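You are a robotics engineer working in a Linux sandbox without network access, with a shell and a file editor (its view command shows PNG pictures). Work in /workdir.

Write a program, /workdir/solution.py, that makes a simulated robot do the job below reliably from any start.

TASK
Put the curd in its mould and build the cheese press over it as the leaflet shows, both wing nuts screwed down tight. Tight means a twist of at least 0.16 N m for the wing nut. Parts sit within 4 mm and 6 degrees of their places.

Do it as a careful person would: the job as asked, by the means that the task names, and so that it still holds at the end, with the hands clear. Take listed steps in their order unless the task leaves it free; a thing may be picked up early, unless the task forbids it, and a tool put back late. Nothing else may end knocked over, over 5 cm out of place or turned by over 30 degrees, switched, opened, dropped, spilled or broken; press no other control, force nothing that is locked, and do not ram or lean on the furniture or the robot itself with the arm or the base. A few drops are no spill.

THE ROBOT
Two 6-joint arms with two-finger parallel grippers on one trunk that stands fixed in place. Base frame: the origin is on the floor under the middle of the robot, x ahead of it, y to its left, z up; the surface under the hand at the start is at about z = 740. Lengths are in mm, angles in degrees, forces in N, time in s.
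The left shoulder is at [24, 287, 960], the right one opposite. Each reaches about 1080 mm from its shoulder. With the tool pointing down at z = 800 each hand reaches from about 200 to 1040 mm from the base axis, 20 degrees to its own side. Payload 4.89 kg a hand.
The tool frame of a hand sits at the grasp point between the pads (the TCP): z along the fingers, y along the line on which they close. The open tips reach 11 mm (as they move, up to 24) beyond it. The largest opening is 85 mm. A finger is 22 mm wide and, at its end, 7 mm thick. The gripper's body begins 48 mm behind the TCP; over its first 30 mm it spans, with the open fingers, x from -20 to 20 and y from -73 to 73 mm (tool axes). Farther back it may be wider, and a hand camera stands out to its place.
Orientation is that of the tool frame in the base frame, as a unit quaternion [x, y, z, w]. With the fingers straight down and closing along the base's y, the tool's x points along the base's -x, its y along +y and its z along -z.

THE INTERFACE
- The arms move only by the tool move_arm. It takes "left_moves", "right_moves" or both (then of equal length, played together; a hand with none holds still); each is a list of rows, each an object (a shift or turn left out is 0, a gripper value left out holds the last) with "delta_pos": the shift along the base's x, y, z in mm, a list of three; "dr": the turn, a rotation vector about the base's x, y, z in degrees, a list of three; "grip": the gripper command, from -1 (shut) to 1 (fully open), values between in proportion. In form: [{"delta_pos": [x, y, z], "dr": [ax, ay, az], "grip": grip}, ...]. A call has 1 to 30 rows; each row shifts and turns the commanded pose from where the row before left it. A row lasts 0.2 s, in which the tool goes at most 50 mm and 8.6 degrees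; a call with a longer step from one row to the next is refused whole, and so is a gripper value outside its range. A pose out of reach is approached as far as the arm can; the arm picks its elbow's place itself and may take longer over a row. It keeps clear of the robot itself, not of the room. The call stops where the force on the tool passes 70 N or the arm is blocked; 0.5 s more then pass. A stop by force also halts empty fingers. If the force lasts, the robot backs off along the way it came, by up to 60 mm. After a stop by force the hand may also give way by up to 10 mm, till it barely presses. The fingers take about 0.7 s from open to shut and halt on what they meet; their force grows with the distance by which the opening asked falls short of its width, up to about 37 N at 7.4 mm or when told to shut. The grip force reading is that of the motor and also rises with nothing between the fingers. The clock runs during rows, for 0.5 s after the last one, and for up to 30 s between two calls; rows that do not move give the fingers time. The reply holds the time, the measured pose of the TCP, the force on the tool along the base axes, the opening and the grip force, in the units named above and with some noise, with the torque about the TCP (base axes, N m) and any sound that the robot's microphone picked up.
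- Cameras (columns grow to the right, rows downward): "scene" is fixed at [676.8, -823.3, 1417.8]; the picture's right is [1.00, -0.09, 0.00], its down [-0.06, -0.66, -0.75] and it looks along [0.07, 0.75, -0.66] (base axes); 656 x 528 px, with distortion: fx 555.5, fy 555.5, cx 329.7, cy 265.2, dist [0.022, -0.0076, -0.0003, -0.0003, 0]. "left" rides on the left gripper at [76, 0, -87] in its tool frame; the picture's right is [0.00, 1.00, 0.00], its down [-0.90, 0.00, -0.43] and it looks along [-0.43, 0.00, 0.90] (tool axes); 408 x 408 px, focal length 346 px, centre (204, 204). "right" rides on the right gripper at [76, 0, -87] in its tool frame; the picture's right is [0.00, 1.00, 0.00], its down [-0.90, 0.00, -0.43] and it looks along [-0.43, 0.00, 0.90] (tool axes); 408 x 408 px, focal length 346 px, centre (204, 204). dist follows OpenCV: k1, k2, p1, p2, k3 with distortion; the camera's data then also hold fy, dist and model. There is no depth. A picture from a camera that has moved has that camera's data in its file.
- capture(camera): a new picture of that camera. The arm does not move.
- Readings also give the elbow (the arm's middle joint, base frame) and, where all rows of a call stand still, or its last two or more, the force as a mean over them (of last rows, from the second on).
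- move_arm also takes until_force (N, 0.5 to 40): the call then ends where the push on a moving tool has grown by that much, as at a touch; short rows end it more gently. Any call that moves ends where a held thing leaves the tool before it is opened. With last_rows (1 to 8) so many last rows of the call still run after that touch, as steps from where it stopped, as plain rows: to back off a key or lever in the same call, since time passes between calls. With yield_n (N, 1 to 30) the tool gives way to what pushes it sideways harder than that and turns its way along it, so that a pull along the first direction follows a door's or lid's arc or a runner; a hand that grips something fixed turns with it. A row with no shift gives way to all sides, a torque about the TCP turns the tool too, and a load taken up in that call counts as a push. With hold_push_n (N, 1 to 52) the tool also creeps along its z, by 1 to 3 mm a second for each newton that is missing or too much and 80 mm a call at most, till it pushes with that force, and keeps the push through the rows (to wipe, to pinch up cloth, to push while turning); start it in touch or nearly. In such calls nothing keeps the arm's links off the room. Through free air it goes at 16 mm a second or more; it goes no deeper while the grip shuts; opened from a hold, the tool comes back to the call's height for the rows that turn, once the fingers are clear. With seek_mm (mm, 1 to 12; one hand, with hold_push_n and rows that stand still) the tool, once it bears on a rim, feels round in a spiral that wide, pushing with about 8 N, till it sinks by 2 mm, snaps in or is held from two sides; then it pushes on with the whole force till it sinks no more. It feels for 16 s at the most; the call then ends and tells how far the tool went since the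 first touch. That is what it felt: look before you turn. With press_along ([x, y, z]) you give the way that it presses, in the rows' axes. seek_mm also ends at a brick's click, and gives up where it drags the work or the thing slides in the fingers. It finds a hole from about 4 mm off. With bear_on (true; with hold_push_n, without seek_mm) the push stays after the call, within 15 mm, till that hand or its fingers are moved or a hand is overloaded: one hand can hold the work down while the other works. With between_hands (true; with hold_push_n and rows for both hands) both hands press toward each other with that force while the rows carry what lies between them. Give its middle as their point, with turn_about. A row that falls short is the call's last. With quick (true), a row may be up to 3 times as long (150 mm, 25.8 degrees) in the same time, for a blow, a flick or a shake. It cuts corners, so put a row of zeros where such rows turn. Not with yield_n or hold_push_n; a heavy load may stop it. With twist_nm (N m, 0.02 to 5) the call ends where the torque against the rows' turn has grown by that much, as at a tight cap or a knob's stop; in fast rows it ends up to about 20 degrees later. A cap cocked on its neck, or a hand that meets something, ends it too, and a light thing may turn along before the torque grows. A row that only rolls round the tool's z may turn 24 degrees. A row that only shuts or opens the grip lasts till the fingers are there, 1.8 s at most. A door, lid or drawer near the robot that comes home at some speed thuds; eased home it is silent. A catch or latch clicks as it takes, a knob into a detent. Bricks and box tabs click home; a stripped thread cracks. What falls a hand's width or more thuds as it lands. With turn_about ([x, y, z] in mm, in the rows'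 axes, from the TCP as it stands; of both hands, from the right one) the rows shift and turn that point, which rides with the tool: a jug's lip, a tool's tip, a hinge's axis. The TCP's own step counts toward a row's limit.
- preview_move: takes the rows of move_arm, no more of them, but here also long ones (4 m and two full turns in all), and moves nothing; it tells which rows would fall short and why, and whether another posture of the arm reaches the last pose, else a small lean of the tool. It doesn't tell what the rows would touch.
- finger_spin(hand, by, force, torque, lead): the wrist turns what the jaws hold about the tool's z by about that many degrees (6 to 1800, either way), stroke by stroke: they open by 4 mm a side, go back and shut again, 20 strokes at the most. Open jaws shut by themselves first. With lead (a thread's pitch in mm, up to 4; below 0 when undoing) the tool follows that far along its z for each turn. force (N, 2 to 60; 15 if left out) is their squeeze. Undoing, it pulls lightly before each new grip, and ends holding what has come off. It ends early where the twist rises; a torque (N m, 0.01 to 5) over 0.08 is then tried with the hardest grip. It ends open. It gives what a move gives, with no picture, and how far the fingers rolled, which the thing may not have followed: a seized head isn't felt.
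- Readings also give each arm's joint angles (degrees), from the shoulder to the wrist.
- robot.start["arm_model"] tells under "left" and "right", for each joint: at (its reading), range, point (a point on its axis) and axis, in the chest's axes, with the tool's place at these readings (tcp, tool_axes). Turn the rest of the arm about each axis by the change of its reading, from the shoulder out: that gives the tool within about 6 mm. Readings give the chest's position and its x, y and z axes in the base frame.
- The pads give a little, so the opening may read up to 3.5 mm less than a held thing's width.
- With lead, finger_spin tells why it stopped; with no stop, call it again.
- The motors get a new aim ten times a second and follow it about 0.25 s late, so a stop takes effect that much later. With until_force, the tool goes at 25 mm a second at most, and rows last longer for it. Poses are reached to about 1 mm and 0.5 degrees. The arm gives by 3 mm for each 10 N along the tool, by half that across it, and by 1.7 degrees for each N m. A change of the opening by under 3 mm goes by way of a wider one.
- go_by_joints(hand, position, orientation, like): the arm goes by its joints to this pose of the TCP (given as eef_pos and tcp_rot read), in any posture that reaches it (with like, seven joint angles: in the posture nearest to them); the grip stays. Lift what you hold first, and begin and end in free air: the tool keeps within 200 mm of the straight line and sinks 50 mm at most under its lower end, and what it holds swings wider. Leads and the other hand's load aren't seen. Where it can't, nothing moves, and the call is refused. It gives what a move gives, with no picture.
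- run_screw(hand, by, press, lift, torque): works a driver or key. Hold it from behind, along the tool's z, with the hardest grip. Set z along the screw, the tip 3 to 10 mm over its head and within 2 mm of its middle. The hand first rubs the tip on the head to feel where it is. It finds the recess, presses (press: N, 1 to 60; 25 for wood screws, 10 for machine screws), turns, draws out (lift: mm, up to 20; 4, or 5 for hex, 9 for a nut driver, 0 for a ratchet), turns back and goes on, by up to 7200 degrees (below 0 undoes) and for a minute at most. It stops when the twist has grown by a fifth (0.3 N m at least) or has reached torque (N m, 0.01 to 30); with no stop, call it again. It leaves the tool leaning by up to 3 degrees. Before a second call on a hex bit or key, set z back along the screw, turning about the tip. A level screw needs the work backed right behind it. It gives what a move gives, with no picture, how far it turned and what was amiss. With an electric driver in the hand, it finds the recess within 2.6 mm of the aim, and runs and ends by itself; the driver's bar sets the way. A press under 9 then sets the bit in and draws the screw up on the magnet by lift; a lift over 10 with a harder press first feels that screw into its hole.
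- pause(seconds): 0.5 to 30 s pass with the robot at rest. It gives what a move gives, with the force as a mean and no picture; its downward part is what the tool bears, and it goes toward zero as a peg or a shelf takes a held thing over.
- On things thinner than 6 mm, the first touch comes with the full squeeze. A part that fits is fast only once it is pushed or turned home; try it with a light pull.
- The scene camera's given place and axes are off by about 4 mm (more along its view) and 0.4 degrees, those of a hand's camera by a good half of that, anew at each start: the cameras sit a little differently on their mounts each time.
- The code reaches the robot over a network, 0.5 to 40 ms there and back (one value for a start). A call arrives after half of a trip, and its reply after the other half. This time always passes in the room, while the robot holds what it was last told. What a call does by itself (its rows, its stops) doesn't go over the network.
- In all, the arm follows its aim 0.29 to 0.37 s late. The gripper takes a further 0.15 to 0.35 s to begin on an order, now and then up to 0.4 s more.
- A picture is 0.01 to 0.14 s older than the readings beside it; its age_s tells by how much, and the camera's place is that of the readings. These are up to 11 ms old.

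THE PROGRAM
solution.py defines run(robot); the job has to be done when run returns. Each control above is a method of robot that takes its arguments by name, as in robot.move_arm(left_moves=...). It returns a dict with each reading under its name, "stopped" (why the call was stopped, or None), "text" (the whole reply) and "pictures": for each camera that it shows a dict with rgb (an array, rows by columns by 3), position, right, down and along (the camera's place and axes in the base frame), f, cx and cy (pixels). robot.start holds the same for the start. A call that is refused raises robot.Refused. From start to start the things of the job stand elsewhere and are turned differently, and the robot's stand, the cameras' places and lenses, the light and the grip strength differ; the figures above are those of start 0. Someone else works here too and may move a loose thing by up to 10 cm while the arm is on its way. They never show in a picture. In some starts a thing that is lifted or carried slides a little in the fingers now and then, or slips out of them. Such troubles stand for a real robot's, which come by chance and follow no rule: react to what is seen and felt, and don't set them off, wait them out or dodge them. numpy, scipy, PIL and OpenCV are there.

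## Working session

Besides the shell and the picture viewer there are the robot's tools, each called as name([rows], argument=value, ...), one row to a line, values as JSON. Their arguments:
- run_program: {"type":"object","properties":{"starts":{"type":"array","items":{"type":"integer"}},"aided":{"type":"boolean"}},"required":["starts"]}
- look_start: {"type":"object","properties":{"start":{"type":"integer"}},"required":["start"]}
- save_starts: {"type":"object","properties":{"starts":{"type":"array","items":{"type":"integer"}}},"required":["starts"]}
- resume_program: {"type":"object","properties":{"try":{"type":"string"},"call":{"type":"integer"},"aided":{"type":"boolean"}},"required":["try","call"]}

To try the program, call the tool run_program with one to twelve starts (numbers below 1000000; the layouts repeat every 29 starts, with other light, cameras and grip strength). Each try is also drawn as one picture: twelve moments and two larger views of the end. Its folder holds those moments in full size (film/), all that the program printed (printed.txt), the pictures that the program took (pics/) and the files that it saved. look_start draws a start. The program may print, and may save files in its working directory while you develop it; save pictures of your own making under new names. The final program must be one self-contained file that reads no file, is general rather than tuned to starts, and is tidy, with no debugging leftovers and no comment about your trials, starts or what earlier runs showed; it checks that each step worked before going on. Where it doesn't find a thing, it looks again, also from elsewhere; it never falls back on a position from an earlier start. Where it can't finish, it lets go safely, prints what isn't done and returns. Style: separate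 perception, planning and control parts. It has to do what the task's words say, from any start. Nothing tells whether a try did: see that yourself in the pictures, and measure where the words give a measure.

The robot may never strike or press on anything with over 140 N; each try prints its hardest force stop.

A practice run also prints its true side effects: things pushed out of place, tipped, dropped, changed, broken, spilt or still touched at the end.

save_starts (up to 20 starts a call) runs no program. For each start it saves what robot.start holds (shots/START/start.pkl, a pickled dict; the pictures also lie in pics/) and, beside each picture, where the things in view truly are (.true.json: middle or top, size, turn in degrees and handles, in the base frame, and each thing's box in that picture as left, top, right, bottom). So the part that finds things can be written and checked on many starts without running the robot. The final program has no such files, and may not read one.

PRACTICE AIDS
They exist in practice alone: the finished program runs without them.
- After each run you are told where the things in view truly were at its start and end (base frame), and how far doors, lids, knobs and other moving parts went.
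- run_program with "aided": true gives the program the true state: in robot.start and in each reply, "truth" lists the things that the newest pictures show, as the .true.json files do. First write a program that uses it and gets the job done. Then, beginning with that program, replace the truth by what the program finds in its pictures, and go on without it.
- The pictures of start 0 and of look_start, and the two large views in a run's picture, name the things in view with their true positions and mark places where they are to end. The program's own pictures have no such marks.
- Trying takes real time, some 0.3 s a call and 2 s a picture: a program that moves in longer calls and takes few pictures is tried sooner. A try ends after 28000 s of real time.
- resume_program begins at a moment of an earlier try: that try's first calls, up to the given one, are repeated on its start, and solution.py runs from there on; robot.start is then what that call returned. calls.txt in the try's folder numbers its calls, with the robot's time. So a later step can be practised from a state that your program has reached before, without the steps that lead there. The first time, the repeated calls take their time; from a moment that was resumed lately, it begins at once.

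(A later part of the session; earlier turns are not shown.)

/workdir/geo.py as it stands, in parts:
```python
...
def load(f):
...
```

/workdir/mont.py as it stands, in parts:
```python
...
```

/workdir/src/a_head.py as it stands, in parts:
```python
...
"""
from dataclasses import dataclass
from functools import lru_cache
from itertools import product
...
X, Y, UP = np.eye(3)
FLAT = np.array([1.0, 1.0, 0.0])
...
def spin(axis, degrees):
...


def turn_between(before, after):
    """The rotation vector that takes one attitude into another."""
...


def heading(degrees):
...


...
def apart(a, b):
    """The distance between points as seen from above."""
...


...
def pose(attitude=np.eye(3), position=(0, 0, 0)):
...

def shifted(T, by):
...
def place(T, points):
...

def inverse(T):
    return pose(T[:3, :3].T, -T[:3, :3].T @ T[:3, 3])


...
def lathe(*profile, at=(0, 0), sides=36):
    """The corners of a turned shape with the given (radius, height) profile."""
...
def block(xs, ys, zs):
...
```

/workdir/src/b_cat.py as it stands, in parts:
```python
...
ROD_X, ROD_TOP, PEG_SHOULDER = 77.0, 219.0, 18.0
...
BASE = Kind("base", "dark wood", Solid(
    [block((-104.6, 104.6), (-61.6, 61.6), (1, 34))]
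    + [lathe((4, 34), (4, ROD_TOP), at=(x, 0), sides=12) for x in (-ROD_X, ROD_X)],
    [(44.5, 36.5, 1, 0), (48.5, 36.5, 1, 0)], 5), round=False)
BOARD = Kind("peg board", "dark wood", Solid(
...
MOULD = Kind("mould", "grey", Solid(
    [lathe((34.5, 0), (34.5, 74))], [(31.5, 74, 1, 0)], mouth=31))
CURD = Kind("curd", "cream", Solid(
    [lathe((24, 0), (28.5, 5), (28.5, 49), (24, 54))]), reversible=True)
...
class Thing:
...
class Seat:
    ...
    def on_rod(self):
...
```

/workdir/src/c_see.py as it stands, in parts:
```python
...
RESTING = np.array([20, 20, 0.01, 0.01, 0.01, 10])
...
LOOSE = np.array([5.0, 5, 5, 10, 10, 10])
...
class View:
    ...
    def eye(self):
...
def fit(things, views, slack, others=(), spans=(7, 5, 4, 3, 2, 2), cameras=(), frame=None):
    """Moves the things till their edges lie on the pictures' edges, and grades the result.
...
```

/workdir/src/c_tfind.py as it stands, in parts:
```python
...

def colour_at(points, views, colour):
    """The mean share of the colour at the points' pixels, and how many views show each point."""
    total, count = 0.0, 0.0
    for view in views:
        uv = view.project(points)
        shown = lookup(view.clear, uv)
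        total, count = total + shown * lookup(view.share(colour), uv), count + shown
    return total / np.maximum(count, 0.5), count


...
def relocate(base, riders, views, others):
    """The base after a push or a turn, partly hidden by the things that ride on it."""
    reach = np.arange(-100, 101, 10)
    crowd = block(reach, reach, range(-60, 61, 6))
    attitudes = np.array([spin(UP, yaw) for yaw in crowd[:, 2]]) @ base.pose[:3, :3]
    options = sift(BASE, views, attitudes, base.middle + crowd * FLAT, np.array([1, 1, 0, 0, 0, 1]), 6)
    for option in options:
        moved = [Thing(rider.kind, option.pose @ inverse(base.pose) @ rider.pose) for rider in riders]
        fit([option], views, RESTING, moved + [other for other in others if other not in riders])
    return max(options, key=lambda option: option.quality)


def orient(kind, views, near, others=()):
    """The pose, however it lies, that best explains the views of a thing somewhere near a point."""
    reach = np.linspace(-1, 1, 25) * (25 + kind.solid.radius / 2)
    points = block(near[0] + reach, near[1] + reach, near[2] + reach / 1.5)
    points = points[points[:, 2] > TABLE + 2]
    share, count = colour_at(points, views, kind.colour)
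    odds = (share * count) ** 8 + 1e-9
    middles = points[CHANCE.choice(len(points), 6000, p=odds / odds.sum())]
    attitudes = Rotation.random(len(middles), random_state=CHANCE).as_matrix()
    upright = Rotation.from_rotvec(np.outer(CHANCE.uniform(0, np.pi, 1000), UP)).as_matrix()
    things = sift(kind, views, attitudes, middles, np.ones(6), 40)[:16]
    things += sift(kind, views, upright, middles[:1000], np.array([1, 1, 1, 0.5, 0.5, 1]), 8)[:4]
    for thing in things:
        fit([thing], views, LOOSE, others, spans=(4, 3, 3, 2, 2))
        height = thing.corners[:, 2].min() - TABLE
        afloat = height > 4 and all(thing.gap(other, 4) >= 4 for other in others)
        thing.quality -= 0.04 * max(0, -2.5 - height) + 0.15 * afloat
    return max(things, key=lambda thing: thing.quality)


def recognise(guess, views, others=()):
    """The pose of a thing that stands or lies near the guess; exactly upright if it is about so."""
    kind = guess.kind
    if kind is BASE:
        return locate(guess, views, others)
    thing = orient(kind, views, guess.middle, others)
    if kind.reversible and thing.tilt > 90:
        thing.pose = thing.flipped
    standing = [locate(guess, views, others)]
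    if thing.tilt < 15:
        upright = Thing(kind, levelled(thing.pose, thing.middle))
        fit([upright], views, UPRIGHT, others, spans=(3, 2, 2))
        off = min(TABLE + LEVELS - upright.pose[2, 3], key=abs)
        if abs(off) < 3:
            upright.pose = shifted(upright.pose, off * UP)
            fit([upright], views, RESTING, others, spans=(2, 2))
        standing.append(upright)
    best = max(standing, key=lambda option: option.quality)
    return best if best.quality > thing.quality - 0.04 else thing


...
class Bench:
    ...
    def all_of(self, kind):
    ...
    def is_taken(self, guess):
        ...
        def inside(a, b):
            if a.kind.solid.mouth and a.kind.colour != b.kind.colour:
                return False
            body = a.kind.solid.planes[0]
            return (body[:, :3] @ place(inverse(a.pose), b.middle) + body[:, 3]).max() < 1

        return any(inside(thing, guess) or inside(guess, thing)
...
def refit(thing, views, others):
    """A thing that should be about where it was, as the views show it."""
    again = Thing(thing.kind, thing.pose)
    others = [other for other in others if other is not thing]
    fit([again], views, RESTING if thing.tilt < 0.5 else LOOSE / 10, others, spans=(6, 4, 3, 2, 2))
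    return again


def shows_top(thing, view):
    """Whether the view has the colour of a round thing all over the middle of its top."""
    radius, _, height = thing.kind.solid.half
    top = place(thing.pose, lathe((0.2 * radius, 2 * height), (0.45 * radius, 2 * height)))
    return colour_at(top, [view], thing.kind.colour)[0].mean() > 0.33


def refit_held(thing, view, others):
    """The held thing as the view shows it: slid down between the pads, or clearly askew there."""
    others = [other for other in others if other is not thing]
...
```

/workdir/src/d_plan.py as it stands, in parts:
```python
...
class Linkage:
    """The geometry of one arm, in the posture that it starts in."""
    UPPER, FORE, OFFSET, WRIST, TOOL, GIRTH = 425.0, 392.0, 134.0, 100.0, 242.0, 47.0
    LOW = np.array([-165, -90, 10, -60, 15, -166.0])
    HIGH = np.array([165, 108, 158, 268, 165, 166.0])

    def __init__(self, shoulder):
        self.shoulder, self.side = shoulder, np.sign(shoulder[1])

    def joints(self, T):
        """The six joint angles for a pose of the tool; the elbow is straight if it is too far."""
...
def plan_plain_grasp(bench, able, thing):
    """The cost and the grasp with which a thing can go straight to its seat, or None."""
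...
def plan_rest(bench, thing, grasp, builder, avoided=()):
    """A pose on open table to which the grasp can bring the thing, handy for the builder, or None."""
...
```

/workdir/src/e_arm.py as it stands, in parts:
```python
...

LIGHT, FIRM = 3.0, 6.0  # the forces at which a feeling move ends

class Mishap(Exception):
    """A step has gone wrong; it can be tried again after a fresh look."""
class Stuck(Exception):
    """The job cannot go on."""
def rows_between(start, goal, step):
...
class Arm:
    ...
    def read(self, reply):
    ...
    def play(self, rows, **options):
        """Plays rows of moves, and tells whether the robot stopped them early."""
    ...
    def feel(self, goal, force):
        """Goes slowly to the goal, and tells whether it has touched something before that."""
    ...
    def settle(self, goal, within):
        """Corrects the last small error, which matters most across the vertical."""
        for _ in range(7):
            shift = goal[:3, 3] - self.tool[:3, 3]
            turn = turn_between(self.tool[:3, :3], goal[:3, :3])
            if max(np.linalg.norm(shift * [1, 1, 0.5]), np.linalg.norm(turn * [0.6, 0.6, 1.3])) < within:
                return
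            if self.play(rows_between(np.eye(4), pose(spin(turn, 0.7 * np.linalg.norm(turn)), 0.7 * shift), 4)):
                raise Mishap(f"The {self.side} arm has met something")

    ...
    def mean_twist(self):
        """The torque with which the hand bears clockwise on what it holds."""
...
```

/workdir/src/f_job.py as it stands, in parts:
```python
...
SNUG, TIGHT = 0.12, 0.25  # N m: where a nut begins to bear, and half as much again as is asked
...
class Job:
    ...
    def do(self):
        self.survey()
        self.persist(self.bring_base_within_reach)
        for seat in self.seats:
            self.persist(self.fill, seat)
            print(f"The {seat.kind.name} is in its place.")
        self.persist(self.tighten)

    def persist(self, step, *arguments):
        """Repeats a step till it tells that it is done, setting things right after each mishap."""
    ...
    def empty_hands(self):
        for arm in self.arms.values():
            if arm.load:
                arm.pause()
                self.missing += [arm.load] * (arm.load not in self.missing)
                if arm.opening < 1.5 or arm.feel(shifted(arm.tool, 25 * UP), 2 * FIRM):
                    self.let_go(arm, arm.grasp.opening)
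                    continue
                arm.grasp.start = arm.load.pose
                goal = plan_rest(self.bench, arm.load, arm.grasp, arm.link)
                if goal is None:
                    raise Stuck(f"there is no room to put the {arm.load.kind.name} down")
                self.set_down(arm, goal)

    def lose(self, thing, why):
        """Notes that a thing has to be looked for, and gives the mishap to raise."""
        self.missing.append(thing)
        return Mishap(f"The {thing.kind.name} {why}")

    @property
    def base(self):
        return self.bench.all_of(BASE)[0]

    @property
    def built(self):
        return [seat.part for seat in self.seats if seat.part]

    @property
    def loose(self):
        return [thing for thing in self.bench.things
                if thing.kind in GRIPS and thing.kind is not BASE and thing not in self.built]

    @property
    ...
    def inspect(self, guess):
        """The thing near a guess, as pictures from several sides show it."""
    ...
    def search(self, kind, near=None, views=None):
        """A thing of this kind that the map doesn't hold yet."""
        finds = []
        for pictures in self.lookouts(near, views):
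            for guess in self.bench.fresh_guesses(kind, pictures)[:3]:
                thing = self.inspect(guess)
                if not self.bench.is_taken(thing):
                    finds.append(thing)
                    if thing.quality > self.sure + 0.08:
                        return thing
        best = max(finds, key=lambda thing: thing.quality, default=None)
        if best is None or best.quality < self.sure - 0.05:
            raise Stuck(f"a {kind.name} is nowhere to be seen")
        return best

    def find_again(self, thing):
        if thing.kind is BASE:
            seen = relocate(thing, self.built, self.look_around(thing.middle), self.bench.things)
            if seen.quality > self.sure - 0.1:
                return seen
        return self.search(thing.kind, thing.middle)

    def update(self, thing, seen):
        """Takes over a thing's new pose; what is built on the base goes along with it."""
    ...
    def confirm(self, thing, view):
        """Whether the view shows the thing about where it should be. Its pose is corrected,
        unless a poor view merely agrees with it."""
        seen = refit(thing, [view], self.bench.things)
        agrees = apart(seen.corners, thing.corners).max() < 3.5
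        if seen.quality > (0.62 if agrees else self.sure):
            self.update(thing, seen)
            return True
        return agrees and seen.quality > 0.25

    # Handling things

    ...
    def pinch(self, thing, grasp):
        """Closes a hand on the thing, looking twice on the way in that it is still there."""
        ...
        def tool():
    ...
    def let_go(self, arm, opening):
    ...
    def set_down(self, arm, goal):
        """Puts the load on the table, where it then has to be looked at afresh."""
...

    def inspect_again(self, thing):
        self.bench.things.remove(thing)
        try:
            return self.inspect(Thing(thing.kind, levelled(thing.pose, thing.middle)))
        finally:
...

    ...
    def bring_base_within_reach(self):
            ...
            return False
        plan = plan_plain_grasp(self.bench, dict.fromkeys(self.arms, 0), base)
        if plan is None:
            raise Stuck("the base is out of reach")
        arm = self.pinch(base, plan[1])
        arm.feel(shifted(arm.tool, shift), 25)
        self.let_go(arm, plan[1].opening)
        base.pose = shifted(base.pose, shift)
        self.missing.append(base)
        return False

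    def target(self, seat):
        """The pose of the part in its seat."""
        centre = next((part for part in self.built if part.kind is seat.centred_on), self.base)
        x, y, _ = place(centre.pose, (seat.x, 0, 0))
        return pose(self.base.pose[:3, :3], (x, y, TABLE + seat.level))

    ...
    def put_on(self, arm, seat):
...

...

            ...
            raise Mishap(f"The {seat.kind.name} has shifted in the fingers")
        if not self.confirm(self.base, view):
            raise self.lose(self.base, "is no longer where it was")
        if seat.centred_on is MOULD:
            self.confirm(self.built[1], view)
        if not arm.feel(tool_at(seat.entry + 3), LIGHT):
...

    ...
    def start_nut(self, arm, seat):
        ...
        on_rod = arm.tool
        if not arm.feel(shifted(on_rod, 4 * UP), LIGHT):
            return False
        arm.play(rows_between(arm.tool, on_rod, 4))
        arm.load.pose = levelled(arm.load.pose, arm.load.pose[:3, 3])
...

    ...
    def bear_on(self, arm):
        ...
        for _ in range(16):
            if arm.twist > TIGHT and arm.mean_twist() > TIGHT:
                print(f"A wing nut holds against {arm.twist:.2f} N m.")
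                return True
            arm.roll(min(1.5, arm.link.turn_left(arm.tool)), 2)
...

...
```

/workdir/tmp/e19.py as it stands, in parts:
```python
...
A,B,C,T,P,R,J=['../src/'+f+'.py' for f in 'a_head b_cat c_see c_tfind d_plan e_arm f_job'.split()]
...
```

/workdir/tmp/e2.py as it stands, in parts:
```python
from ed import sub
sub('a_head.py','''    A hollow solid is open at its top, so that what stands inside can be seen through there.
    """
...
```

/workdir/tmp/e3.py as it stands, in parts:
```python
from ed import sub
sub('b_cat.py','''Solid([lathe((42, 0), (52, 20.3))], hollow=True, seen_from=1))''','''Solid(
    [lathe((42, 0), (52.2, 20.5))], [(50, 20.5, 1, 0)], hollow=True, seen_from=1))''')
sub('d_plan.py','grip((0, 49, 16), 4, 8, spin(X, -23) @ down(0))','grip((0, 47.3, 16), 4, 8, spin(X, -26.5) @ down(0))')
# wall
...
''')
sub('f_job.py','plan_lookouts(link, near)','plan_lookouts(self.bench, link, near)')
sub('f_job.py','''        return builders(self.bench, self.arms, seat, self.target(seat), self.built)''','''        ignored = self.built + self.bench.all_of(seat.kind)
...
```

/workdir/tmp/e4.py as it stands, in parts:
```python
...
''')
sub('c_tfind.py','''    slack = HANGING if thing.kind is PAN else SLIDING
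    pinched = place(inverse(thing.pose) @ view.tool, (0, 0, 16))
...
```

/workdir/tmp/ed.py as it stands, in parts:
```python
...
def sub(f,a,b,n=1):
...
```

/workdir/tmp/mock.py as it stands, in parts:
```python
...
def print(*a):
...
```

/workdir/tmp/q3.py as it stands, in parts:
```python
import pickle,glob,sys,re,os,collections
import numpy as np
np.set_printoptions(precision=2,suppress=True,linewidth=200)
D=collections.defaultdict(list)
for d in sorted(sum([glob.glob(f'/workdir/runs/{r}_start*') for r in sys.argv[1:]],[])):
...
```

```bash
cd /workdir && cat tmp/mock.py && cat src/devtail.py && cat mk.sh && cat dev.py | head -60 && ls
```

```text
exec(open('dev.py').read())
KINDS={k.name:k for k in list(NM.values())+[PEG]}
class Refused(Exception): pass
def load_bench(lay):
    b=Bench.__new__(Bench);b.bare,b.inland,b.room,th=pickle.load(open(f'tmp/bench{lay}.pkl','rb'));b.things=[Thing(KINDS[n],p,0.8) for n,p in th];b.failed_grasps=[];b.wall=AREA[b.inland>0][:,1].max()+80;return b
class Mock:
    Refused=Refused
    def __init__(s):
        s.T={'left':pose(down(0),(593,139,1030)),'right':pose(down(0),(611,-456,1090))};s.w={'left':85.,'right':85.};s.clock=0;s.calls=0;s.m=0;s.width=0;s.pinched=None;s.notes=[]
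        s.start=dict(s.reply(),**{'chest position':[0,0,960],'arm_model':{'left':{'point':[[60,420,0]]},'right':{'point':[[60,-420,0]]}}})
    def reply(s,stopped=None):
        r={'stopped':stopped}
        for h in s.T: r.update({h+'_tcp_rot':Rotation.from_matrix(s.T[h][:3,:3]).as_quat(),h+'_eef_pos':s.T[h][:3,3].copy(),h+'_opening':s.w[h],h+'_moment':[0,0,s.m]})
        return r
    def pause(s,seconds): s.clock+=seconds;s.calls+=1;return s.reply()
    def note(s,t):
        if t not in s.notes: s.notes.append(t)
    def move_arm(s,left_moves=None,right_moves=None,**k):
        h='left' if left_moves else 'right';rows=left_moves or right_moves;assert 1<=len(rows)<=30;s.calls+=1;s.clock+=0.5
        arm=[a for a in job.arms.values() if a.side==h][0];s.m=0
        for r in rows:
            d=np.array(r.get('delta_pos',[0,0,0.]));dr=np.array(r.get('dr',[0,0,0.]));s.clock+=0.2
            assert np.linalg.norm(d)<=50 and (np.linalg.norm(dr)<=8.6 or (np.linalg.norm(dr)<=24 and angle(abs(dr@s.T[h][:3,2])*s.T[h][:3,2],dr*np.sign(dr@s.T[h][:3,2]))<.5)),r
            T=s.T[h]=pose(Rotation.from_rotvec(dr,degrees=True).as_matrix()@s.T[h][:3,:3],s.T[h][:3,3]+d)
            if 'grip' in r:
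                assert -1<=r['grip']<=1,r
                w=(r['grip']+1)*42.5;w=w if w>0 else (16 if s.pinched is None or job.seats[-2].part and not job.seats[-1].part and s.pinched is job.seats[-2].part else s.width);s.clock+=0.7*(abs(w-s.w[h])>1);s.w[h]=w
            q=arm.link.joints(T)
            if np.any(q<arm.link.LOW-[3,3,5,3,3,6]) or np.any(q>arm.link.HIGH+[3,3,3,3,3,6]): s.note(f'reach {h} {STAGE[0]} {np.flatnonzero((q<arm.link.LOW)|(q>arm.link.HIGH))}')
            ld=arm.load and Thing(arm.load.kind,T@inverse(arm.grasp.hold))
            if np.linalg.norm(d)>5 or np.linalg.norm(dr)>4 and 'twist_nm' not in k and 'hold_push_n' not in k:
                ign=[arm.load,s.pinched];g=gaps(job.bench,arm.link,T,s.w[h],ign,ld,limit=4)
                if g.min()<0.5:
                    names=[t.kind.name for t in job.bench.things if t not in ign]+['fixture','fixture-arm','table-arm'];s.note(f'hit {names[np.argmin(g)]} {STAGE[0]} {g.min():.0f}')
            if 'until_force' in k and ld:
                if ld.corners[:,2].min()<TABLE-0.01 and d[2]<0:
                    s.T[h]=shifted(T,UP*(TABLE-ld.corners[:,2].min()));return s.reply('touch')
                if ld.kind is NUT and ld.pose[2,3]<958 and ld.pose[2,3]>940: s.T[h]=shifted(T,UP*(958-ld.pose[2,3]));return s.reply('touch')
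                if ld.kind is NUT and d[2]>0 and 950<ld.pose[2,3]<965: return s.reply('pull')
            if 'twist_nm' in k:
                s.turned=getattr(s,'turned',{});key=tuple((T[:2,3]/40).round());s.turned[key]=s.turned.get(key,0)+np.linalg.norm(dr)
                if s.turned[key]>9/PITCH*360: s.m=0.3;return s.reply('twist')
        return s.reply()
STAGE=[''];MOVED=[]
def refit(thing,views,others): return Thing(thing.kind,thing.pose.copy(),0.8)
def refit_held(thing,view,others): return Thing(thing.kind,thing.pose.copy(),0.8)
def recognise(guess,views,others=()):
    t=min([t for t in ALL if t.kind is guess.kind],key=lambda t:np.linalg.norm(t.middle-guess.middle));p=t.pose
    if t.tilt<25 and t in MOVED or t.tilt<1: p=levelled(p,t.middle);p[2,3]=TABLE if p[2,3]<TABLE+6 else p[2,3]
    return Thing(t.kind,p.copy(),0.8)
def shows_top(t,v): return True
def relocate(b,r,v,o): return Thing(BASE,b.pose.copy(),0.8)
def look(s): s.pause();s.robot.clock+=0;s.robot.pics=getattr(s.robot,'pics',0)+1;return None
Arm.look=look
def survey(s):
    s.sweep(0);s.bench=B
    for link,arm in s.arms.items(): s.views_from(arm,plan_calibration(link,s.base))
    for t in list(B.things):
        if t.kind in(SPRING,NUT): STAGE[0]='inspect';n=[len(plan_views(B,l,t)) for l in s.arms];max(n)<3 and robot.note(f'views {n}');s.inspect_again(t)
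Job.survey=survey
Job.search=lambda s,kind,near=None,views=None:recognise(Thing(kind,pose(position=near-kind.solid.middle)),None)
_p=Job.pinch
def pinch(s,thing,grasp):
    robot.width=grasp.width;robot.pinched=thing;tool=grasp.start@grasp.hold;STAGE[0]=thing.kind.name
    g=gaps(s.bench,grasp.link,tool,grasp.opening,[thing]).min()
    OUT.append(f"{thing.kind.name.split()[-1][:4]}{'LR'[int(grasp.link.side<0)]}"+(f'(t{thing.tilt:.0f},l{angle(tool[:3,2],-UP):.0f},w{grasp.width:.0f})' if thing.tilt>.5 or tool[2,2]>-.99 and thing.kind is not PAN else '')+(f'[g{g:.1f}]' if g<4 else ''))
    return _p(s,thing,grasp)
Job.pinch=pinch
_s=Job.set_down
def set_down(s,arm,goal): MOVED.append(arm.load);OUT.append(f'>{Thing(arm.load.kind,goal).tilt:.0f}');_s(s,arm,goal)
Job.set_down=set_down
_t=Job.tighten
def tighten(s): robot.pinched=None;robot.width=16;STAGE[0]='tighten';return _t(s)
Job.tighten=tighten
_print=print
def print(*a):
    if not a[0].endswith(('in its place.','N m.')) and not a[0].startswith('Not done') and '{'+a[0]+'}' not in OUT[-1:]: OUT.append('{'+a[0]+'}')
for lay in map(int,sys.argv[1:]):
    B=load_bench(lay);ALL=list(B.things);robot=Mock();OUT=[];t0=time.time();STAGE[0]='survey'
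    job=Job(robot);job.bench=B
    try: job.do()
    except (Mishap,Stuck) as e: OUT.append(f'STOP {e}')
    job.finish()
    _print(lay,f'cpu {time.time()-t0:.0f} sim {robot.clock:.0f} calls {robot.calls} pics {robot.pics}',' '.join(OUT).replace('{The press is built and tight.}','OK'),robot.notes,flush=True)


# ---- development only ----
import json, pickle, time, traceback
LOG = open('log.txt', 'w'); STATE = dict(job=None, n=0, truth=[], clock=0, reply=None)
np.set_printoptions(precision=1, suppress=True, linewidth=200)
NAMES = {'press base': BASE, 'peg board': BOARD, 'curd saucer': SAUCER, 'whey pan': PAN, 'cheese mould': MOULD, 'wrapped curd': CURD, 'follower disc': FOLLOWER, 'blue pusher': PUSHER, 'press bar': BAR, 'press spring': SPRING, 'thick washer': WASHER, 'wing nut': NUT}
_print = print
def log(*a): _print(f"{STATE['clock']:6.1f} c{STATE.get('calls',0)}", *a, file=LOG, flush=True)
def print(*a): log('##', *a); a[0].endswith('in its place.') or _print(*a)
class Spy:
    def __init__(s, robot): s.robot, s.start, s.Refused = robot, robot.start, robot.Refused
    def note(s, r): STATE['clock'] = r.get('clock', STATE['clock']); STATE['calls'] = STATE.get('calls', 0) + 1
    def pause(s, **k):
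        r = s.robot.pause(**k); s.note(r); STATE['reply'] = r; return r
    def capture(s, **k):
        r = s.robot.capture(**k); s.note(r); STATE['truth'] = r.get('truth') or []; return r
    def move_arm(s, **k):
        r = s.robot.move_arm(**k); s.note(r); STATE['reply'] = r
        h = 'left' if 'left_moves' in k else 'right'; rows = k.pop(h + '_moves')
        d = sum(np.array(w.get('delta_pos', [0, 0, 0.])) for w in rows); a = np.linalg.norm(sum(np.array(w.get('dr', [0, 0, 0.])) for w in rows))
        sound = [l for l in r['text'].split('\n') if any(w in l.lower() for w in ('sound', 'hear', 'thud', 'crack', 'click', 'microph'))]
        log(f"   {h[0]} n{len(rows)} d{d} a{a:.1f} {k or ''} -> {np.array(r[h+'_eef_pos'])} F{np.array(r[h+'_wrist_force'])} M{r[h+'_moment']} w{r[h+'_opening']} g{r[h+'_grasp_force']}", 'STOP ' + r['stopped'][:150] if r['stopped'] else '', sound or '')
        return r
def tell(t):
    c = [u for u in STATE['truth'] if NAMES.get(u['name']) is t.kind]; s = f"{t.kind.name} q{t.quality:.2f} {t.middle} z{t.pose[2,3]:.1f} tilt{t.tilt:.1f} yaw{bearing(t.pose[:3,0]):.1f}"
    if c:
        u = min(c, key=lambda u: np.linalg.norm(np.array(u['centre']) - t.middle)); s += f" | err{t.middle - u['centre']} foot{u['foot_top_z'][0]} tilt{u['tilt']} yaw{u['yaw']}"
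    return s
def wrap_fn(name):
    f = globals()[name]
    def g(*a, **k):
        t0 = time.process_time(); r = f(*a, **k); log(f"  {name} {time.process_time()-t0:.1f}s", tell(r)); return r
    globals()[name] = g
for _n in ('refit', 'refit_held', 'recognise', 'relocate'): wrap_fn(_n)
def wrap_method(name):
    f = getattr(Job, name)
    def g(s, *a, **k):
        log('>', name, *[x.kind.name if hasattr(x, 'kind') else x.name if isinstance(x, Kind) else f'w{x.width:.0f}/{x.opening:.0f} lean{angle((x.start@x.hold)[:3,2],-UP):.0f}' if isinstance(x, Grasp) else '' for x in a]); return f(s, *a, **k)
    setattr(Job, name, g)
for _n in ('survey', 'sweep', 'inspect', 'search', 'pinch', 'set_down', 'lay_out', 'fill', 'put_on', 'lower', 'check_seated', 'start_nut', 'screw', 'bear_on', 'tighten', 'reach_nut', 'bring_base_within_reach', 'finish'): wrap_method(_n)
_look = Arm.look
def look(s):
    v = _look(s); j = STATE['job']; n = STATE['n'] = STATE['n'] + 1; r = STATE['reply']
    cv2.imwrite(f'v{n:03d}.png', v.rgb[:, :, ::-1].astype(np.uint8)); things = j.bench.things if j.bench else []
    pickle.dump(dict(side=s.side, tool=s.tool, opening=s.opening, f=v.focal, centre=v.centre, mount=s.camera.mount, colour=s.camera.table_colour, things=[(t.kind.name, t.pose) for t in things], load=things.index(s.load) if s.load in things else None, truth=STATE['truth']), open(f'v{n:03d}.pkl', 'wb'))
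    log(f"  look v{n:03d} {s.tool[:3,3]} F{np.array(r[s.side+'_wrist_force'])} M{r[s.side+'_moment']}"); return v
Arm.look = look
_survey = Job.survey
def survey(s):
    _survey(s); b = s.bench
    pickle.dump((b.bare, b.inland, b.room, [(t.kind.name, t.pose) for t in b.things]), open('bench.pkl', 'wb'))
    for t in b.things:
        if t.kind is not PEG: log('  map', tell(t))
Job.survey = survey
_init = Job.__init__
def init(s, robot): STATE['job'] = s; _init(s, Spy(robot))
Job.__init__ = init
_run = run
def run(robot):
    try: _run(robot)
    except Exception: log(traceback.format_exc()); _print(traceback.format_exc()[-600:])
#!/bin/bash
# mk.sh [dev] : assembles solution.py
cd /workdir && cat src/[a-f]_*.py > solution.py && { [ "$1" = dev ] && cat src/devtail.py >> solution.py; python3 -c "import ast;ast.parse(open('solution.py').read())" && wc -l solution.py; }
import glob,json,pickle,time,sys
for _f in sorted(glob.glob('/workdir/src/[a-f]_*.py')): exec(compile(open(_f).read(),_f,'exec'))
from mont import mont
np.set_printoptions(precision=2,suppress=True,linewidth=200)
NM={'press base':BASE,'peg board':BOARD,'curd saucer':SAUCER,'whey pan':PAN,'cheese mould':MOULD,'wrapped curd':CURD,'follower disc':FOLLOWER,'blue pusher':PUSHER,'press bar':BAR,'press spring':SPRING,'thick washer':WASHER,'wing nut':NUT}
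def mount_of(f,p):
    import re,os
    lay=int(re.search(r'start(\d+)',f).group(1));n=os.path.basename(f)
    h='left' if n[:3] in('svL',) or n[:4]=='call' or n[:3] in('pan','mou','cur','fol','pus') else 'right'
    if not os.path.exists(f'/workdir/shots/{lay}/start.pkl'): return MOUNT
    d=pickle.load(open(f'/workdir/shots/{lay}/start.pkl','rb'));q=d['pictures'][h]
    return inverse(pose(Rotation.from_quat(d[h+'_tcp_rot']).as_matrix(),d[h+'_eef_pos']))@pose(Rotation.from_matrix(np.stack([q['right'],q['down'],q['along']],1)).as_matrix(),q['position'])
def oldview(f,cam,w=85):
    p=pickle.load(open(f,'rb'))[0];C=pose(np.stack([p['right'],p['down'],p['along']],1),p['position'])
    v=View(p,cam,pose(Rotation.from_matrix(C[:3,:3]).as_matrix(),C[:3,3])@inverse(MOUNT),w);v.name=f;return v
def tthing(t):
    k=NM[t['name']];c=np.array(t['centre'],float);z=t['foot_top_z'][0]
    return Thing(k,pose(spin(UP,t['yaw']),[c[0],c[1],z if not t['tilt'] else c[2]-k.solid.middle[2]]))
def dataset(d):
    cl,cr=Camera(),Camera()
    sv=[oldview(f'{d}/sv{h}{k}.pkl',c) for h,c in(('L',cl),('R',cr)) for k in range(4)]
    cl.learn_colour(sv[:4]);cr.learn_colour(sv[4:])
    cal=[oldview(f'{d}/cal{h}{k}.pkl',c) for h,c in(('l',cl),('r',cr)) for k in range(3)]
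    tr=[t for t in json.load(open(d+'/truth.json')) if t['name'] in NM]
    return cl,cr,sv,cal,tr
def draw(v,things,others=(),s=2,box=None,mask=True):
    im=(255*(v.rgb[:,:,::-1]/255)**(1/1.4)).astype(np.uint8);im=cv2.resize(im,None,fx=s,fy=s,interpolation=cv2.INTER_CUBIC)
    if mask:
        cs,_=cv2.findContours(cv2.resize(v.clear,None,fx=s,fy=s).astype(np.uint8),cv2.RETR_LIST,cv2.CHAIN_APPROX_NONE);cv2.drawContours(im,cs,-1,(255,128,0),1)
    for t in things:
        sh,o=visible_edges(t,v,others)
        for (x,y),oo in zip((v.project(place(t.pose,t.kind.solid.points[sh]))+0.5)*s-0.5,o): cv2.circle(im,(int(round(x)),int(round(y))),1 if s>2 else 0,(0,255,255) if oo else (255,0,255),-1)
    if box is not None:
        c=(v.project(box[0])+0.5)*s;im=cv2.getRectSubPix(im,(int(box[1]*s),int(box[1]*s)),(float(round(c[0])),float(round(c[1]))))
    return im
DS=sorted(glob.glob('/workdir/runs/01[12]_start*'))
RESTING=np.array([20,20,.01,.01,.01,10]);
def newview(f,cam,mode='tcp'):
    p,r=pickle.load(open(f,'rb'));n=f.split('/')[-1];h='left' if n[2]=='L' or n[:4]=='call' else 'right'
    T=pose(Rotation.from_quat(r[h+'_tcp_rot']).as_matrix(),r[h+'_eef_pos']);C=pose(Rotation.from_matrix(np.stack([p['right'],p['down'],p['along']],1)).as_matrix(),p['position'])
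    if mode=='given':T=C@inverse(MOUNT)
    if mode=='mix':T=pose((C@inverse(MOUNT))[:3,:3],T[:3,3])
    N=T@MOUNT;p=dict(p,right=N[:3,0],down=N[:3,1],along=N[:3,2],position=N[:3,3])
    v=View(p,cam,T,85);v.name=f;return v

def dataset2(d):
    cl,cr=Camera(),Camera()
    sv=[newview(f'{d}/sv{h}{k}.pkl',c) for h,c in(('L',cl),('R',cr)) for k in range(4)]
    cl.learn_colour(sv[:4]);cr.learn_colour(sv[4:])
    cal=[newview(f'{d}/cal{h}{k}.pkl',c) for h,c in(('l',cl),('r',cr)) for k in range(3)]
    tr=[t for t in json.load(open(d+'/truth.json')) if t['name'] in NM]
    return cl,cr,sv,cal,tr
DS2=sorted(glob.glob('/workdir/runs/015_start*'))
LOOSE=np.array([5,5,5,10,10,10.])
KN={k.name:k for k in list(NM.values())+[PEG]}
def look(run,n):
    """dev look -> view, things, load, truth things"""
    b=f'/workdir/runs/{run}/v{n:03d}';d=pickle.load(open(b+'.pkl','rb'));c=Camera();c.mount,c.table_colour=d['mount'],d['colour']
    v=View(dict(rgb=cv2.imread(b+'.png')[:,:,::-1],f=d['f'],cx=d['centre'][0]+.5,cy=d['centre'][1]+.5),c,d['tool'],d['opening'])
    th=[Thing(KN[k],p) for k,p in d['things']];v.truth=d['truth'];v.opening=d['opening']
dev.py
explib.py
f.sh
geo.py
lg.sh
mk.sh
mont.py
pics
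runs
shots
solution.py
src
start0
tmp
truth.py
```

```bash
cd /workdir && grep -n -A9 "> start_nut" runs/019_start15/log.txt | cut -c1-190 | head -40; echo; for s in 2 3 5 8; do grep -A6 "> start_nut" runs/019_start$s/log.txt | cut -c1-170 | grep -E "n2 d\[0. 0. 4" ; done
```

```text
624: 896.8 c525 > start_nut  wing nut
625- 897.9 c526    r n2 d[ 0.   0.  -7.8] a0.0 {'until_force': 3.0} -> [ 724.1 -149.8  982.8] F[0.4 0.  0.9] M[-0.03, 0.02, 0.01] w15.9 g41.7 STOP stopped in row 2 (right hand): the force on
626- 901.4 c528    r n6 d[0. 0. 0.] a90.0 {'hold_push_n': 4} -> [ 723.6 -149.9  982.4] F[-2.9 -2.1  3.3] M[0.02, 0.02, 0.01] w15.9 g42.0  
627- 903.2 c529    r n6 d[0. 0. 0.] a90.0 {'hold_push_n': 4} -> [ 724.  -149.6  982.3] F[-4.5 -2.3  2.8] M[0.02, 0.0, 0.03] w15.9 g42.1  
628- 905.1 c530    r n6 d[0. 0. 0.] a90.0 {'hold_push_n': 4} -> [ 724.1 -149.4  981.9] F[ 0.3 -1.4  2.4] M[-0.02, -0.01, 0.0] w15.9 g41.5  
629- 906.2 c531    r n2 d[0. 0. 4.] a0.0 {'until_force': 3.0} -> [ 724.4 -149.5  981.9] F[-0.2 -0.4 -0.5] M[-0.03, -0.02, 0.02] w15.9 g42.1 STOP stopped in row 2 (right hand): the force on t
630- 908.6 c533    r n1 d[-0.3  0.1  0. ] a0.3  -> [ 724.3 -149.5  981.9] F[ 2.9 -1.2 -0.4] M[-0.01, 0.02, 0.02] w15.9 g42.0  
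631- 908.6 c533 > screw  wing nut  
632- 910.1 c534    r n1 d[0. 0. 0.] a0.0  -> [ 723.5 -148.7  981.7] F[0.  0.1 0.1] M[0.05, 0.05, 0.03] w53.7 g0.0  
633- 912.4 c535    r n8 d[0. 0. 0.] a180.0  -> [ 724.5 -149.3  981.6] F[ 0.1  0.2 -0.7] M[-0.02, 0.01, -0.02] w53.7 g0.1  
--
703:1023.5 c598 > start_nut  wing nut
704-1024.8 c599    r n3 d[ 0.   0.  -8.3] a0.0 {'until_force': 3.0} -> [776.1  -2.5 983.2] F[ 0.1  0.6 -0.4] M[0.03, -0.01, 0.0] w16.0 g41.8 STOP stopped in row 3 (right hand): the force on 
705-1028.2 c601    r n6 d[0. 0. 0.] a90.0 {'hold_push_n': 4} -> [776.3  -2.3 982.8] F[2.5 2.2 3.2] M[0.02, 0.06, 0.03] w16.0 g41.7  
706-1030.1 c602    r n6 d[0. 0. 0.] a90.0 {'hold_push_n': 4} -> [776.7  -2.8 982.6] F[4.3 1.4 3.4] M[-0.1, -0.12, 0.02] w16.0 g41.9  
707-1032.0 c603    r n6 d[0. 0. 0.] a90.0 {'hold_push_n': 4} -> [776.4  -2.9 982.3] F[4.3 1.4 4.5] M[0.14, -0.05, 0.03] w16.0 g41.8  
708-1033.1 c604    r n2 d[0. 0. 4.] a0.0 {'until_force': 3.0} -> [776.4  -2.9 982.3] F[-0.1 -0.2 -3.3] M[0.01, -0.03, 0.06] w16.0 g41.6  
709-1034.8 c605    r n5 d[ 0.   0.  17.3] a0.0 {'until_force': 12.0} -> [776.8  -3.4 997.6] F[ -0.9  -1.4 -11.6] M[0.02, -0.06, -0.04] w16.0 g41.5  
710-1034.8 c605 > put_on  wing nut
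711-1041.8 c606    r n30 d[-0.3  0.1 10. ] a126.0  -> [ 775.8   -3.3 1013.5] F[ 1.   2.3 -2.9] M[0.16, 0.12, -0.02] w16.5 g41.8  
712-1048.6 c607    r n30 d[-0.3  0.1  1. ] a135.0  -> [ 775.1   -2.6 1014.7] F[ 0.2  2.3 -5.4] M[0.31, -0.09, -0.04] w16.5 g41.8  
--
881:1366.2 c767 > start_nut  wing nut
882-1367.5 c768    r n3 d[ 0.   0.  -8.2] a0.0 {'until_force': 3.0} -> [791.1  37.3 984.3] F[0.7 0.4 0.9] M[-0.02, -0.03, -0.03] w15.4 g42.1 STOP stopped in row 3 (right hand): the force on 
883-1370.9 c770    r n6 d[0. 0. 0.] a90.0 {'hold_push_n': 4} -> [791.2  36.8 984.2] F[-0.3 -0.7  4.5] M[-0.04, 0.01, 0.03] w15.4 g41.5  
884-1372.8 c771    r n6 d[0. 0. 0.] a90.0 {'hold_push_n': 4} -> [791.1  38.5 982.6] F[-0.2  2.3  1.2] M[0.03, 0.0, 0.04] w15.4 g41.5  
885-1374.7 c772    r n6 d[0. 0. 0.] a90.0 {'hold_push_n': 4} -> [790.2  37.3 982.2] F[-2.5  0.5  3.5] M[0.03, 0.06, 0.07] w14.8 g41.7  
886-1376.0 c773    r n2 d[0. 0. 4.] a0.0 {'until_force': 3.0} -> [790.2  37.3 982.2] F[-1.3 -0.5 -0.6] M[0.0, -0.02, -0.08] w14.8 g42.0 STOP stopped in row 2 (right hand): the force on the t
887-1378.4 c775    r n1 d[0. 0. 0.] a0.3  -> [790.3  37.3 982.3] F[-3.6  0.3  0.7] M[0.01, -0.01, -0.03] w14.8 g42.2  
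888-1378.4 c775 > screw  wing nut  
889-1379.9 c776    r n1 d[0. 0. 0.] a0.0  -> [790.9  37.2 982.5] F[ 0.  -0.2  0.6] M[-0.02, 0.0, 0.01] w54.1 g0.0  
890-1382.2 c777    r n8 d[0. 0. 0.] a180.0  -> [791.3  37.  983. ] F[0.3 0.  0.4] M[0.02, -0.02, -0.02] w54.1 g0.0  

1073.7 c589    r n2 d[0. 0. 4.] a0.0 {'until_force': 3.0} -> [767.5  21.4 982.9] F[ 3.4 -1.5  0.5] M[-0.01, 0.02, 0.0] w16.0 g32.9 STOP stopped in row 2 (right hand): the
1229.6 c677    r n2 d[0. 0. 4.] a0.0 {'until_force': 3.0} -> [644.6 117.4 982.6] F[ 0.4 -0.2 -1.3] M[0.03, 0.02, 0.03] w16.1 g33.5 STOP stopped in row 2 (right hand): the
 839.5 c486    r n2 d[0. 0. 4.] a0.0 {'until_force': 3.0} -> [647.   47.1 982.5] F[-3.8 -2.4  1. ] M[-0.01, 0.02, 0.03] w14.9 g38.7 STOP stopped in row 2 (right hand): th
1006.4 c570    l n2 d[0. 0. 4.] a0.0 {'until_force': 3.0} -> [803.4  48.7 982.2] F[ 3.5  0.9 -0.1] M[-0.02, -0.05, -0.05] w15.8 g39.6 STOP stopped in row 2 (left hand): t
 901.1 c526    r n2 d[0. 0. 4.] a0.0 {'until_force': 3.0} -> [767.5 -86.9 983.1] F[ 0.7  0.8 -0.9] M[-0.01, -0.05, 0.0] w15.8 g36.1 STOP stopped in row 2 (right hand): th
1111.7 c640    l n2 d[0. 0. 4.] a0.0 {'until_force': 3.0} -> [612.8 -54.9 982.6] F[-3.2  0.3  0.2] M[0.01, 0.08, -0.01] w16.2 g35.2 STOP stopped in row 2 (left hand): the
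 810.5 c485    r n2 d[0. 0. 4.] a0.0 {'until_force': 3.0} -> [601.7  70.3 982.6] F[-1.1 -0.1 -0.2] M[0.0, 0.03, -0.04] w14.9 g20.5 STOP stopped in row 2 (right hand): the
 922.2 c548    r n2 d[0. 0. 4.] a0.0 {'until_force': 3.0} -> [757.   76.8 982. ] F[ 2.8 -2.4 -0.2] M[0.03, 0.0, 0.02] w14.7 g20.5 STOP stopped in row 2 (right hand): the 
```

```bash
cd /workdir && cp -r src tmp/src_019 && cat tmp/q3.py | head -30 && cd tmp && cat > p1.py <<'EOF'
from ed import sub
# 1 inverse, towards
sub('a_head.py','''def inverse(T):
    return pose(T[:3, :3].T, -T[:3, :3].T @ T[:3, 3])
''','''def towards(start, goal, share):
    """The pose that lies this share of the way from start to goal."""
    turn = share * turn_between(start[:3, :3], goal[:3, :3])
    attitude = Rotation.from_rotvec(turn, degrees=True).as_matrix() @ start[:3, :3]
    return pose(attitude, (1 - share) * start[:3, 3] + share * goal[:3, 3])
''')
sub('a_head.py','import numpy as np\n','import numpy as np\nfrom numpy.linalg import inv as inverse\n')
sub('a_head.py','from dataclasses import dataclass\n','from dataclasses import dataclass, replace\n')
sub('e_arm.py','''            if self.play(rows_between(np.eye(4), pose(spin(turn, 0.7 * np.linalg.norm(turn)), 0.7 * shift), 4)):''','''            if self.play(rows_between(self.tool, towards(self.tool, goal, 0.7), 4)):''')
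# 2 girth
sub('d_plan.py','242.0, 47.0','242.0, 66.0')
# 3 pull test
sub('f_job.py','''        if not arm.feel(shifted(on_rod, 4 * UP), LIGHT):
            return False
''','''        arm.feel(shifted(on_rod, 7 * UP), FIRM)
        if arm.tool[2, 3] > on_rod[2, 3] + 2.5:
            return False
''')
sub('e_arm.py','LIGHT, FIRM = 3.0, 6.0  # the forces at which a feeling move ends','LIGHT, FIRM, STRONG = 3.0, 6.0, 9.0  # the forces at which a feeling move ends')
s=open('/workdir/src/f_job.py').read().replace('2 * FIRM','STRONG');open('/workdir/src/f_job.py','w').write(s)
# 5 refit
sub('c_tfind.py','''    again = Thing(thing.kind, thing.pose)
    others = [other for other in others if other is not thing]
    fit([again], views, RESTING if thing.tilt < 0.5 else LOOSE / 10, others, spans=(6, 4, 3, 2, 2))
    return again
''','''    others = [other for other in others if other is not thing]
    slack = RESTING if thing.tilt < 0.5 else LOOSE / 10

    def fitted(shift):
        option = Thing(thing.kind, shifted(thing.pose, shift))
        fit([option], views, slack, others, spans=(6, 4, 3, 2, 2))
        return option

    unmoved = fitted(np.zeros(3))
    if unmoved.quality > 0.55:
        return unmoved
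    moved = best_of(fitted(4 * heading(way)) for way in range(0, 360, 60))
    return moved if moved.quality > 0.6 else unmoved
''')
sub('c_tfind.py','''def colour_at(''','''def best_of(things):
    return max(things, key=lambda thing: thing.quality)


def colour_at(''')
s=open('/workdir/src/c_tfind.py').read()
s=s.replace('max(options, key=lambda option: option.quality)','best_of(options)').replace('    return max(things, key=lambda thing: thing.quality)\n\n\ndef recognise','    return best_of(things)\n\n\ndef recognise').replace('max(standing, key=lambda option: option.quality)','best_of(standing)')
open('/workdir/src/c_tfind.py','w').write(s)
sub('f_job.py','''        best = max(finds, key=lambda thing: thing.quality, default=None)
        if best is None or best.quality < self.sure - 0.05:
            raise Stuck(f"a {kind.name} is nowhere to be seen")
        return best
''','''        if not finds or best_of(finds).quality < self.sure - 0.05:
            raise Stuck(f"a {kind.name} is nowhere to be seen")
        return best_of(finds)
''')
# 6 target
sub('f_job.py','''        """The pose of the part in its seat."""
        centre = next((part for part in self.built if part.kind is seat.centred_on), self.base)
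        x, y, _ = place(centre.pose, (seat.x, 0, 0))
''','''        """The pose of the part in its seat: between its place on the base and on what centres it."""
        centre = next((part for part in self.built if part.kind is seat.centred_on), self.base)
        x, y, _ = place((centre.pose + self.base.pose) / 2, (seat.x, 0, 0))
''')
# 7 confirm
sub('f_job.py','''        """Whether the view shows the thing about where it should be. Its pose is corrected,
        unless a poor view merely agrees with it."""
        seen = refit(thing, [view], self.bench.things)
        agrees = apart(seen.corners, thing.corners).max() < 3.5
        if seen.quality > (0.62 if agrees else self.sure):
            self.update(thing, seen)
            return True
        return agrees and seen.quality > 0.25
''','''        """Whether the view shows the thing about where it should be. Its pose is corrected
        as far as the difference is more than a view of this grade could err by."""
        seen = refit(thing, [view], self.bench.things)
        moved = apart(seen.corners, thing.corners).max()
        if seen.quality < (self.sure / 2 if moved < 3.5 else self.sure):
            return False
        share = np.clip((moved - 4 * (1 - seen.quality)) / 1.5, 0, 1)
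        self.update(thing, replace(seen, pose=towards(thing.pose, seen.pose, share)))
        return True
''')
# 8 empty hands
sub('f_job.py','''                arm.grasp.start = arm.load.pose
                goal = plan_rest(self.bench, arm.load, arm.grasp, arm.link)
                if goal is None:
                    raise Stuck(f"there is no room to put the {arm.load.kind.name} down")
                self.set_down(arm, goal)
''','''                goal = plan_rest(self.bench, arm.load, replace(arm.grasp, start=arm.load.pose), arm.link)
                self.set_down(arm, arm.grasp.start if goal is None else goal)
''')
# 9
sub('f_job.py','''            if arm.twist > TIGHT and arm.mean_twist() > TIGHT:
                print(f"A wing nut holds against {arm.twist:.2f} N m.")
''','''            twist = arm.mean_twist() if arm.twist > TIGHT else arm.twist
            if twist > TIGHT:
                print(f"A wing nut holds against {twist:.2f} N m.")
''')
# 10 base
sub('b_cat.py','''    [block((-104.6, 104.6), (-61.6, 61.6), (1, 34))]
    + [lathe((4, 34), (4, ROD_TOP), at=(x, 0), sides=12) for x in (-ROD_X, ROD_X)],
    [(44.5, 36.5, 1, 0), (48.5, 36.5, 1, 0)], 5), round=False)''','''    [block((-104.5, 104.5), (-61.8, 61.8), (6, 32))]
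    + [lathe((4, 32), (4, ROD_TOP), at=(x, 0), sides=12) for x in (-ROD_X, ROD_X)],
    [(44.5, 37.5, 1, 0), (48.5, 37.5, 1, 0)], 5), round=False)''')
sub('c_tfind.py','body[:, 3]).max() < 1\n','body[:, 3]).max() < 2\n')
# 4 mould
sub('f_job.py','''            self.persist(self.fill, seat)
''','''            self.persist(self.fill, seat)
            if seat.kind is CURD:
                self.persist(self.centre_mould)
''')
sub('f_job.py','''    def find_again(self, thing):
        if thing.kind is BASE:
''','''    def find_again(self, thing):
        if thing in self.built:
            seen = self.inspect(thing)
            return seen if seen.quality > self.sure - 0.1 else thing
        if thing.kind is BASE:
''')
sub('f_job.py','''        plan = plan_plain_grasp(self.bench, dict.fromkeys(self.arms, 0), base)
        if plan is None:
            raise Stuck("the base is out of reach")
        arm = self.pinch(base, plan[1])
        arm.feel(shifted(arm.tool, shift), 25)
        self.let_go(arm, plan[1].opening)
        base.pose = shifted(base.pose, shift)
        self.missing.append(base)
        return False
''','''        self.slide(base, base.middle + shift)
        return False

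    def centre_mould(self):
        """Slides the mould back to the middle, if the curd has pushed it aside in going in."""
        if apart(self.mould.middle, self.base.middle) < 2 + 0.3 * self.setbacks:
            return True
        self.slide(self.mould, self.base.middle)
        raise Mishap("The mould was off the middle")
''')
sub('f_job.py','''    def inspect_again(self, thing):''','''    def slide(self, thing, point):
        """Draws a thing along till it is over a point, where it then has to be looked at afresh."""
        plan = plan_plain_grasp(self.bench, dict.fromkeys(self.arms, 0), thing)
        if plan is None:
            raise Stuck(f"the {thing.kind.name} is out of reach")
        arm = self.pinch(thing, plan[1])
        shift = (point - thing.middle) * FLAT
        goal = shifted(arm.tool, shift)
        self.missing.append(thing)
        try:
            if not arm.feel(goal, 25):
                arm.settle(goal, 0.7)
        finally:
            self.let_go(arm, plan[1].opening)
        thing.pose = shifted(thing.pose, shift)

    def inspect_again(self, thing):''')
sub('f_job.py','''    @property
    def built(self):''','''    @property
    def mould(self):
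        return self.bench.all_of(MOULD)[0]

    @property
    def built(self):''')
sub('f_job.py','self.confirm(self.built[1], view)','self.confirm(self.mould, view)')
sub('f_job.py','''        self.confirm(self.base, view)
        part.pose =''','''        self.confirm(self.base, view)
        if part.kind is CURD:
            self.confirm(self.mould, view)
        part.pose =''')
EOF
python3 p1.py && cd .. && ./mk.sh dev
```

```text
import pickle,glob,sys,re,os,collections
import numpy as np
np.set_printoptions(precision=2,suppress=True,linewidth=200)
D=collections.defaultdict(list)
for d in sorted(sum([glob.glob(f'/workdir/runs/{r}_start*') for r in sys.argv[1:]],[])):
    if not os.path.exists(d+'/log.txt'): continue
    ctx=None;tool=None
    for l in open(d+'/log.txt'):
        m=re.search(r'> (put_on|pinch|check_seated|lower|set_down|reach_nut|inspect) +([a-z ]*)',l)
        if m: ctx=(m.group(1),m.group(2).split()[0] if m.group(2).strip() else '');k=0
        m=re.search(r'look v(\d+)',l)
        if m:
            p=pickle.load(open(f'{d}/v{int(m.group(1)):03d}.pkl','rb'));tool=p['tool'];k=k+1 if ctx else 0
        m=re.search(r'(refit_held|refit) [\d.]+s ([a-z ]+) q([\d.]+) .*err\[([^\]]*)\]',l)
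        if m and ctx and ctx[0] in('put_on','pinch','check_seated'):
            e=np.array(m.group(4).split(),float);q=float(m.group(3))
            if np.abs(e).max()>8: continue
            x=tool[:3,0]*[1,1,0];x/=np.linalg.norm(x);y=np.cross([0,0,-1],x)
            D[(ctx[1],ctx[0]+(str(k) if ctx[0]=='pinch' else ''),m.group(1),m.group(2))].append([e@x,e@y,e[2],q])
for k in sorted(D):
    a=np.array(D[k])
    if len(a)>5: print(' '.join(k).ljust(48),str(len(a)).rjust(3),'mean',a.mean(0),'sd',a.std(0),'max',np.abs(a[:,:2]).max(0))
2044 solution.py
```

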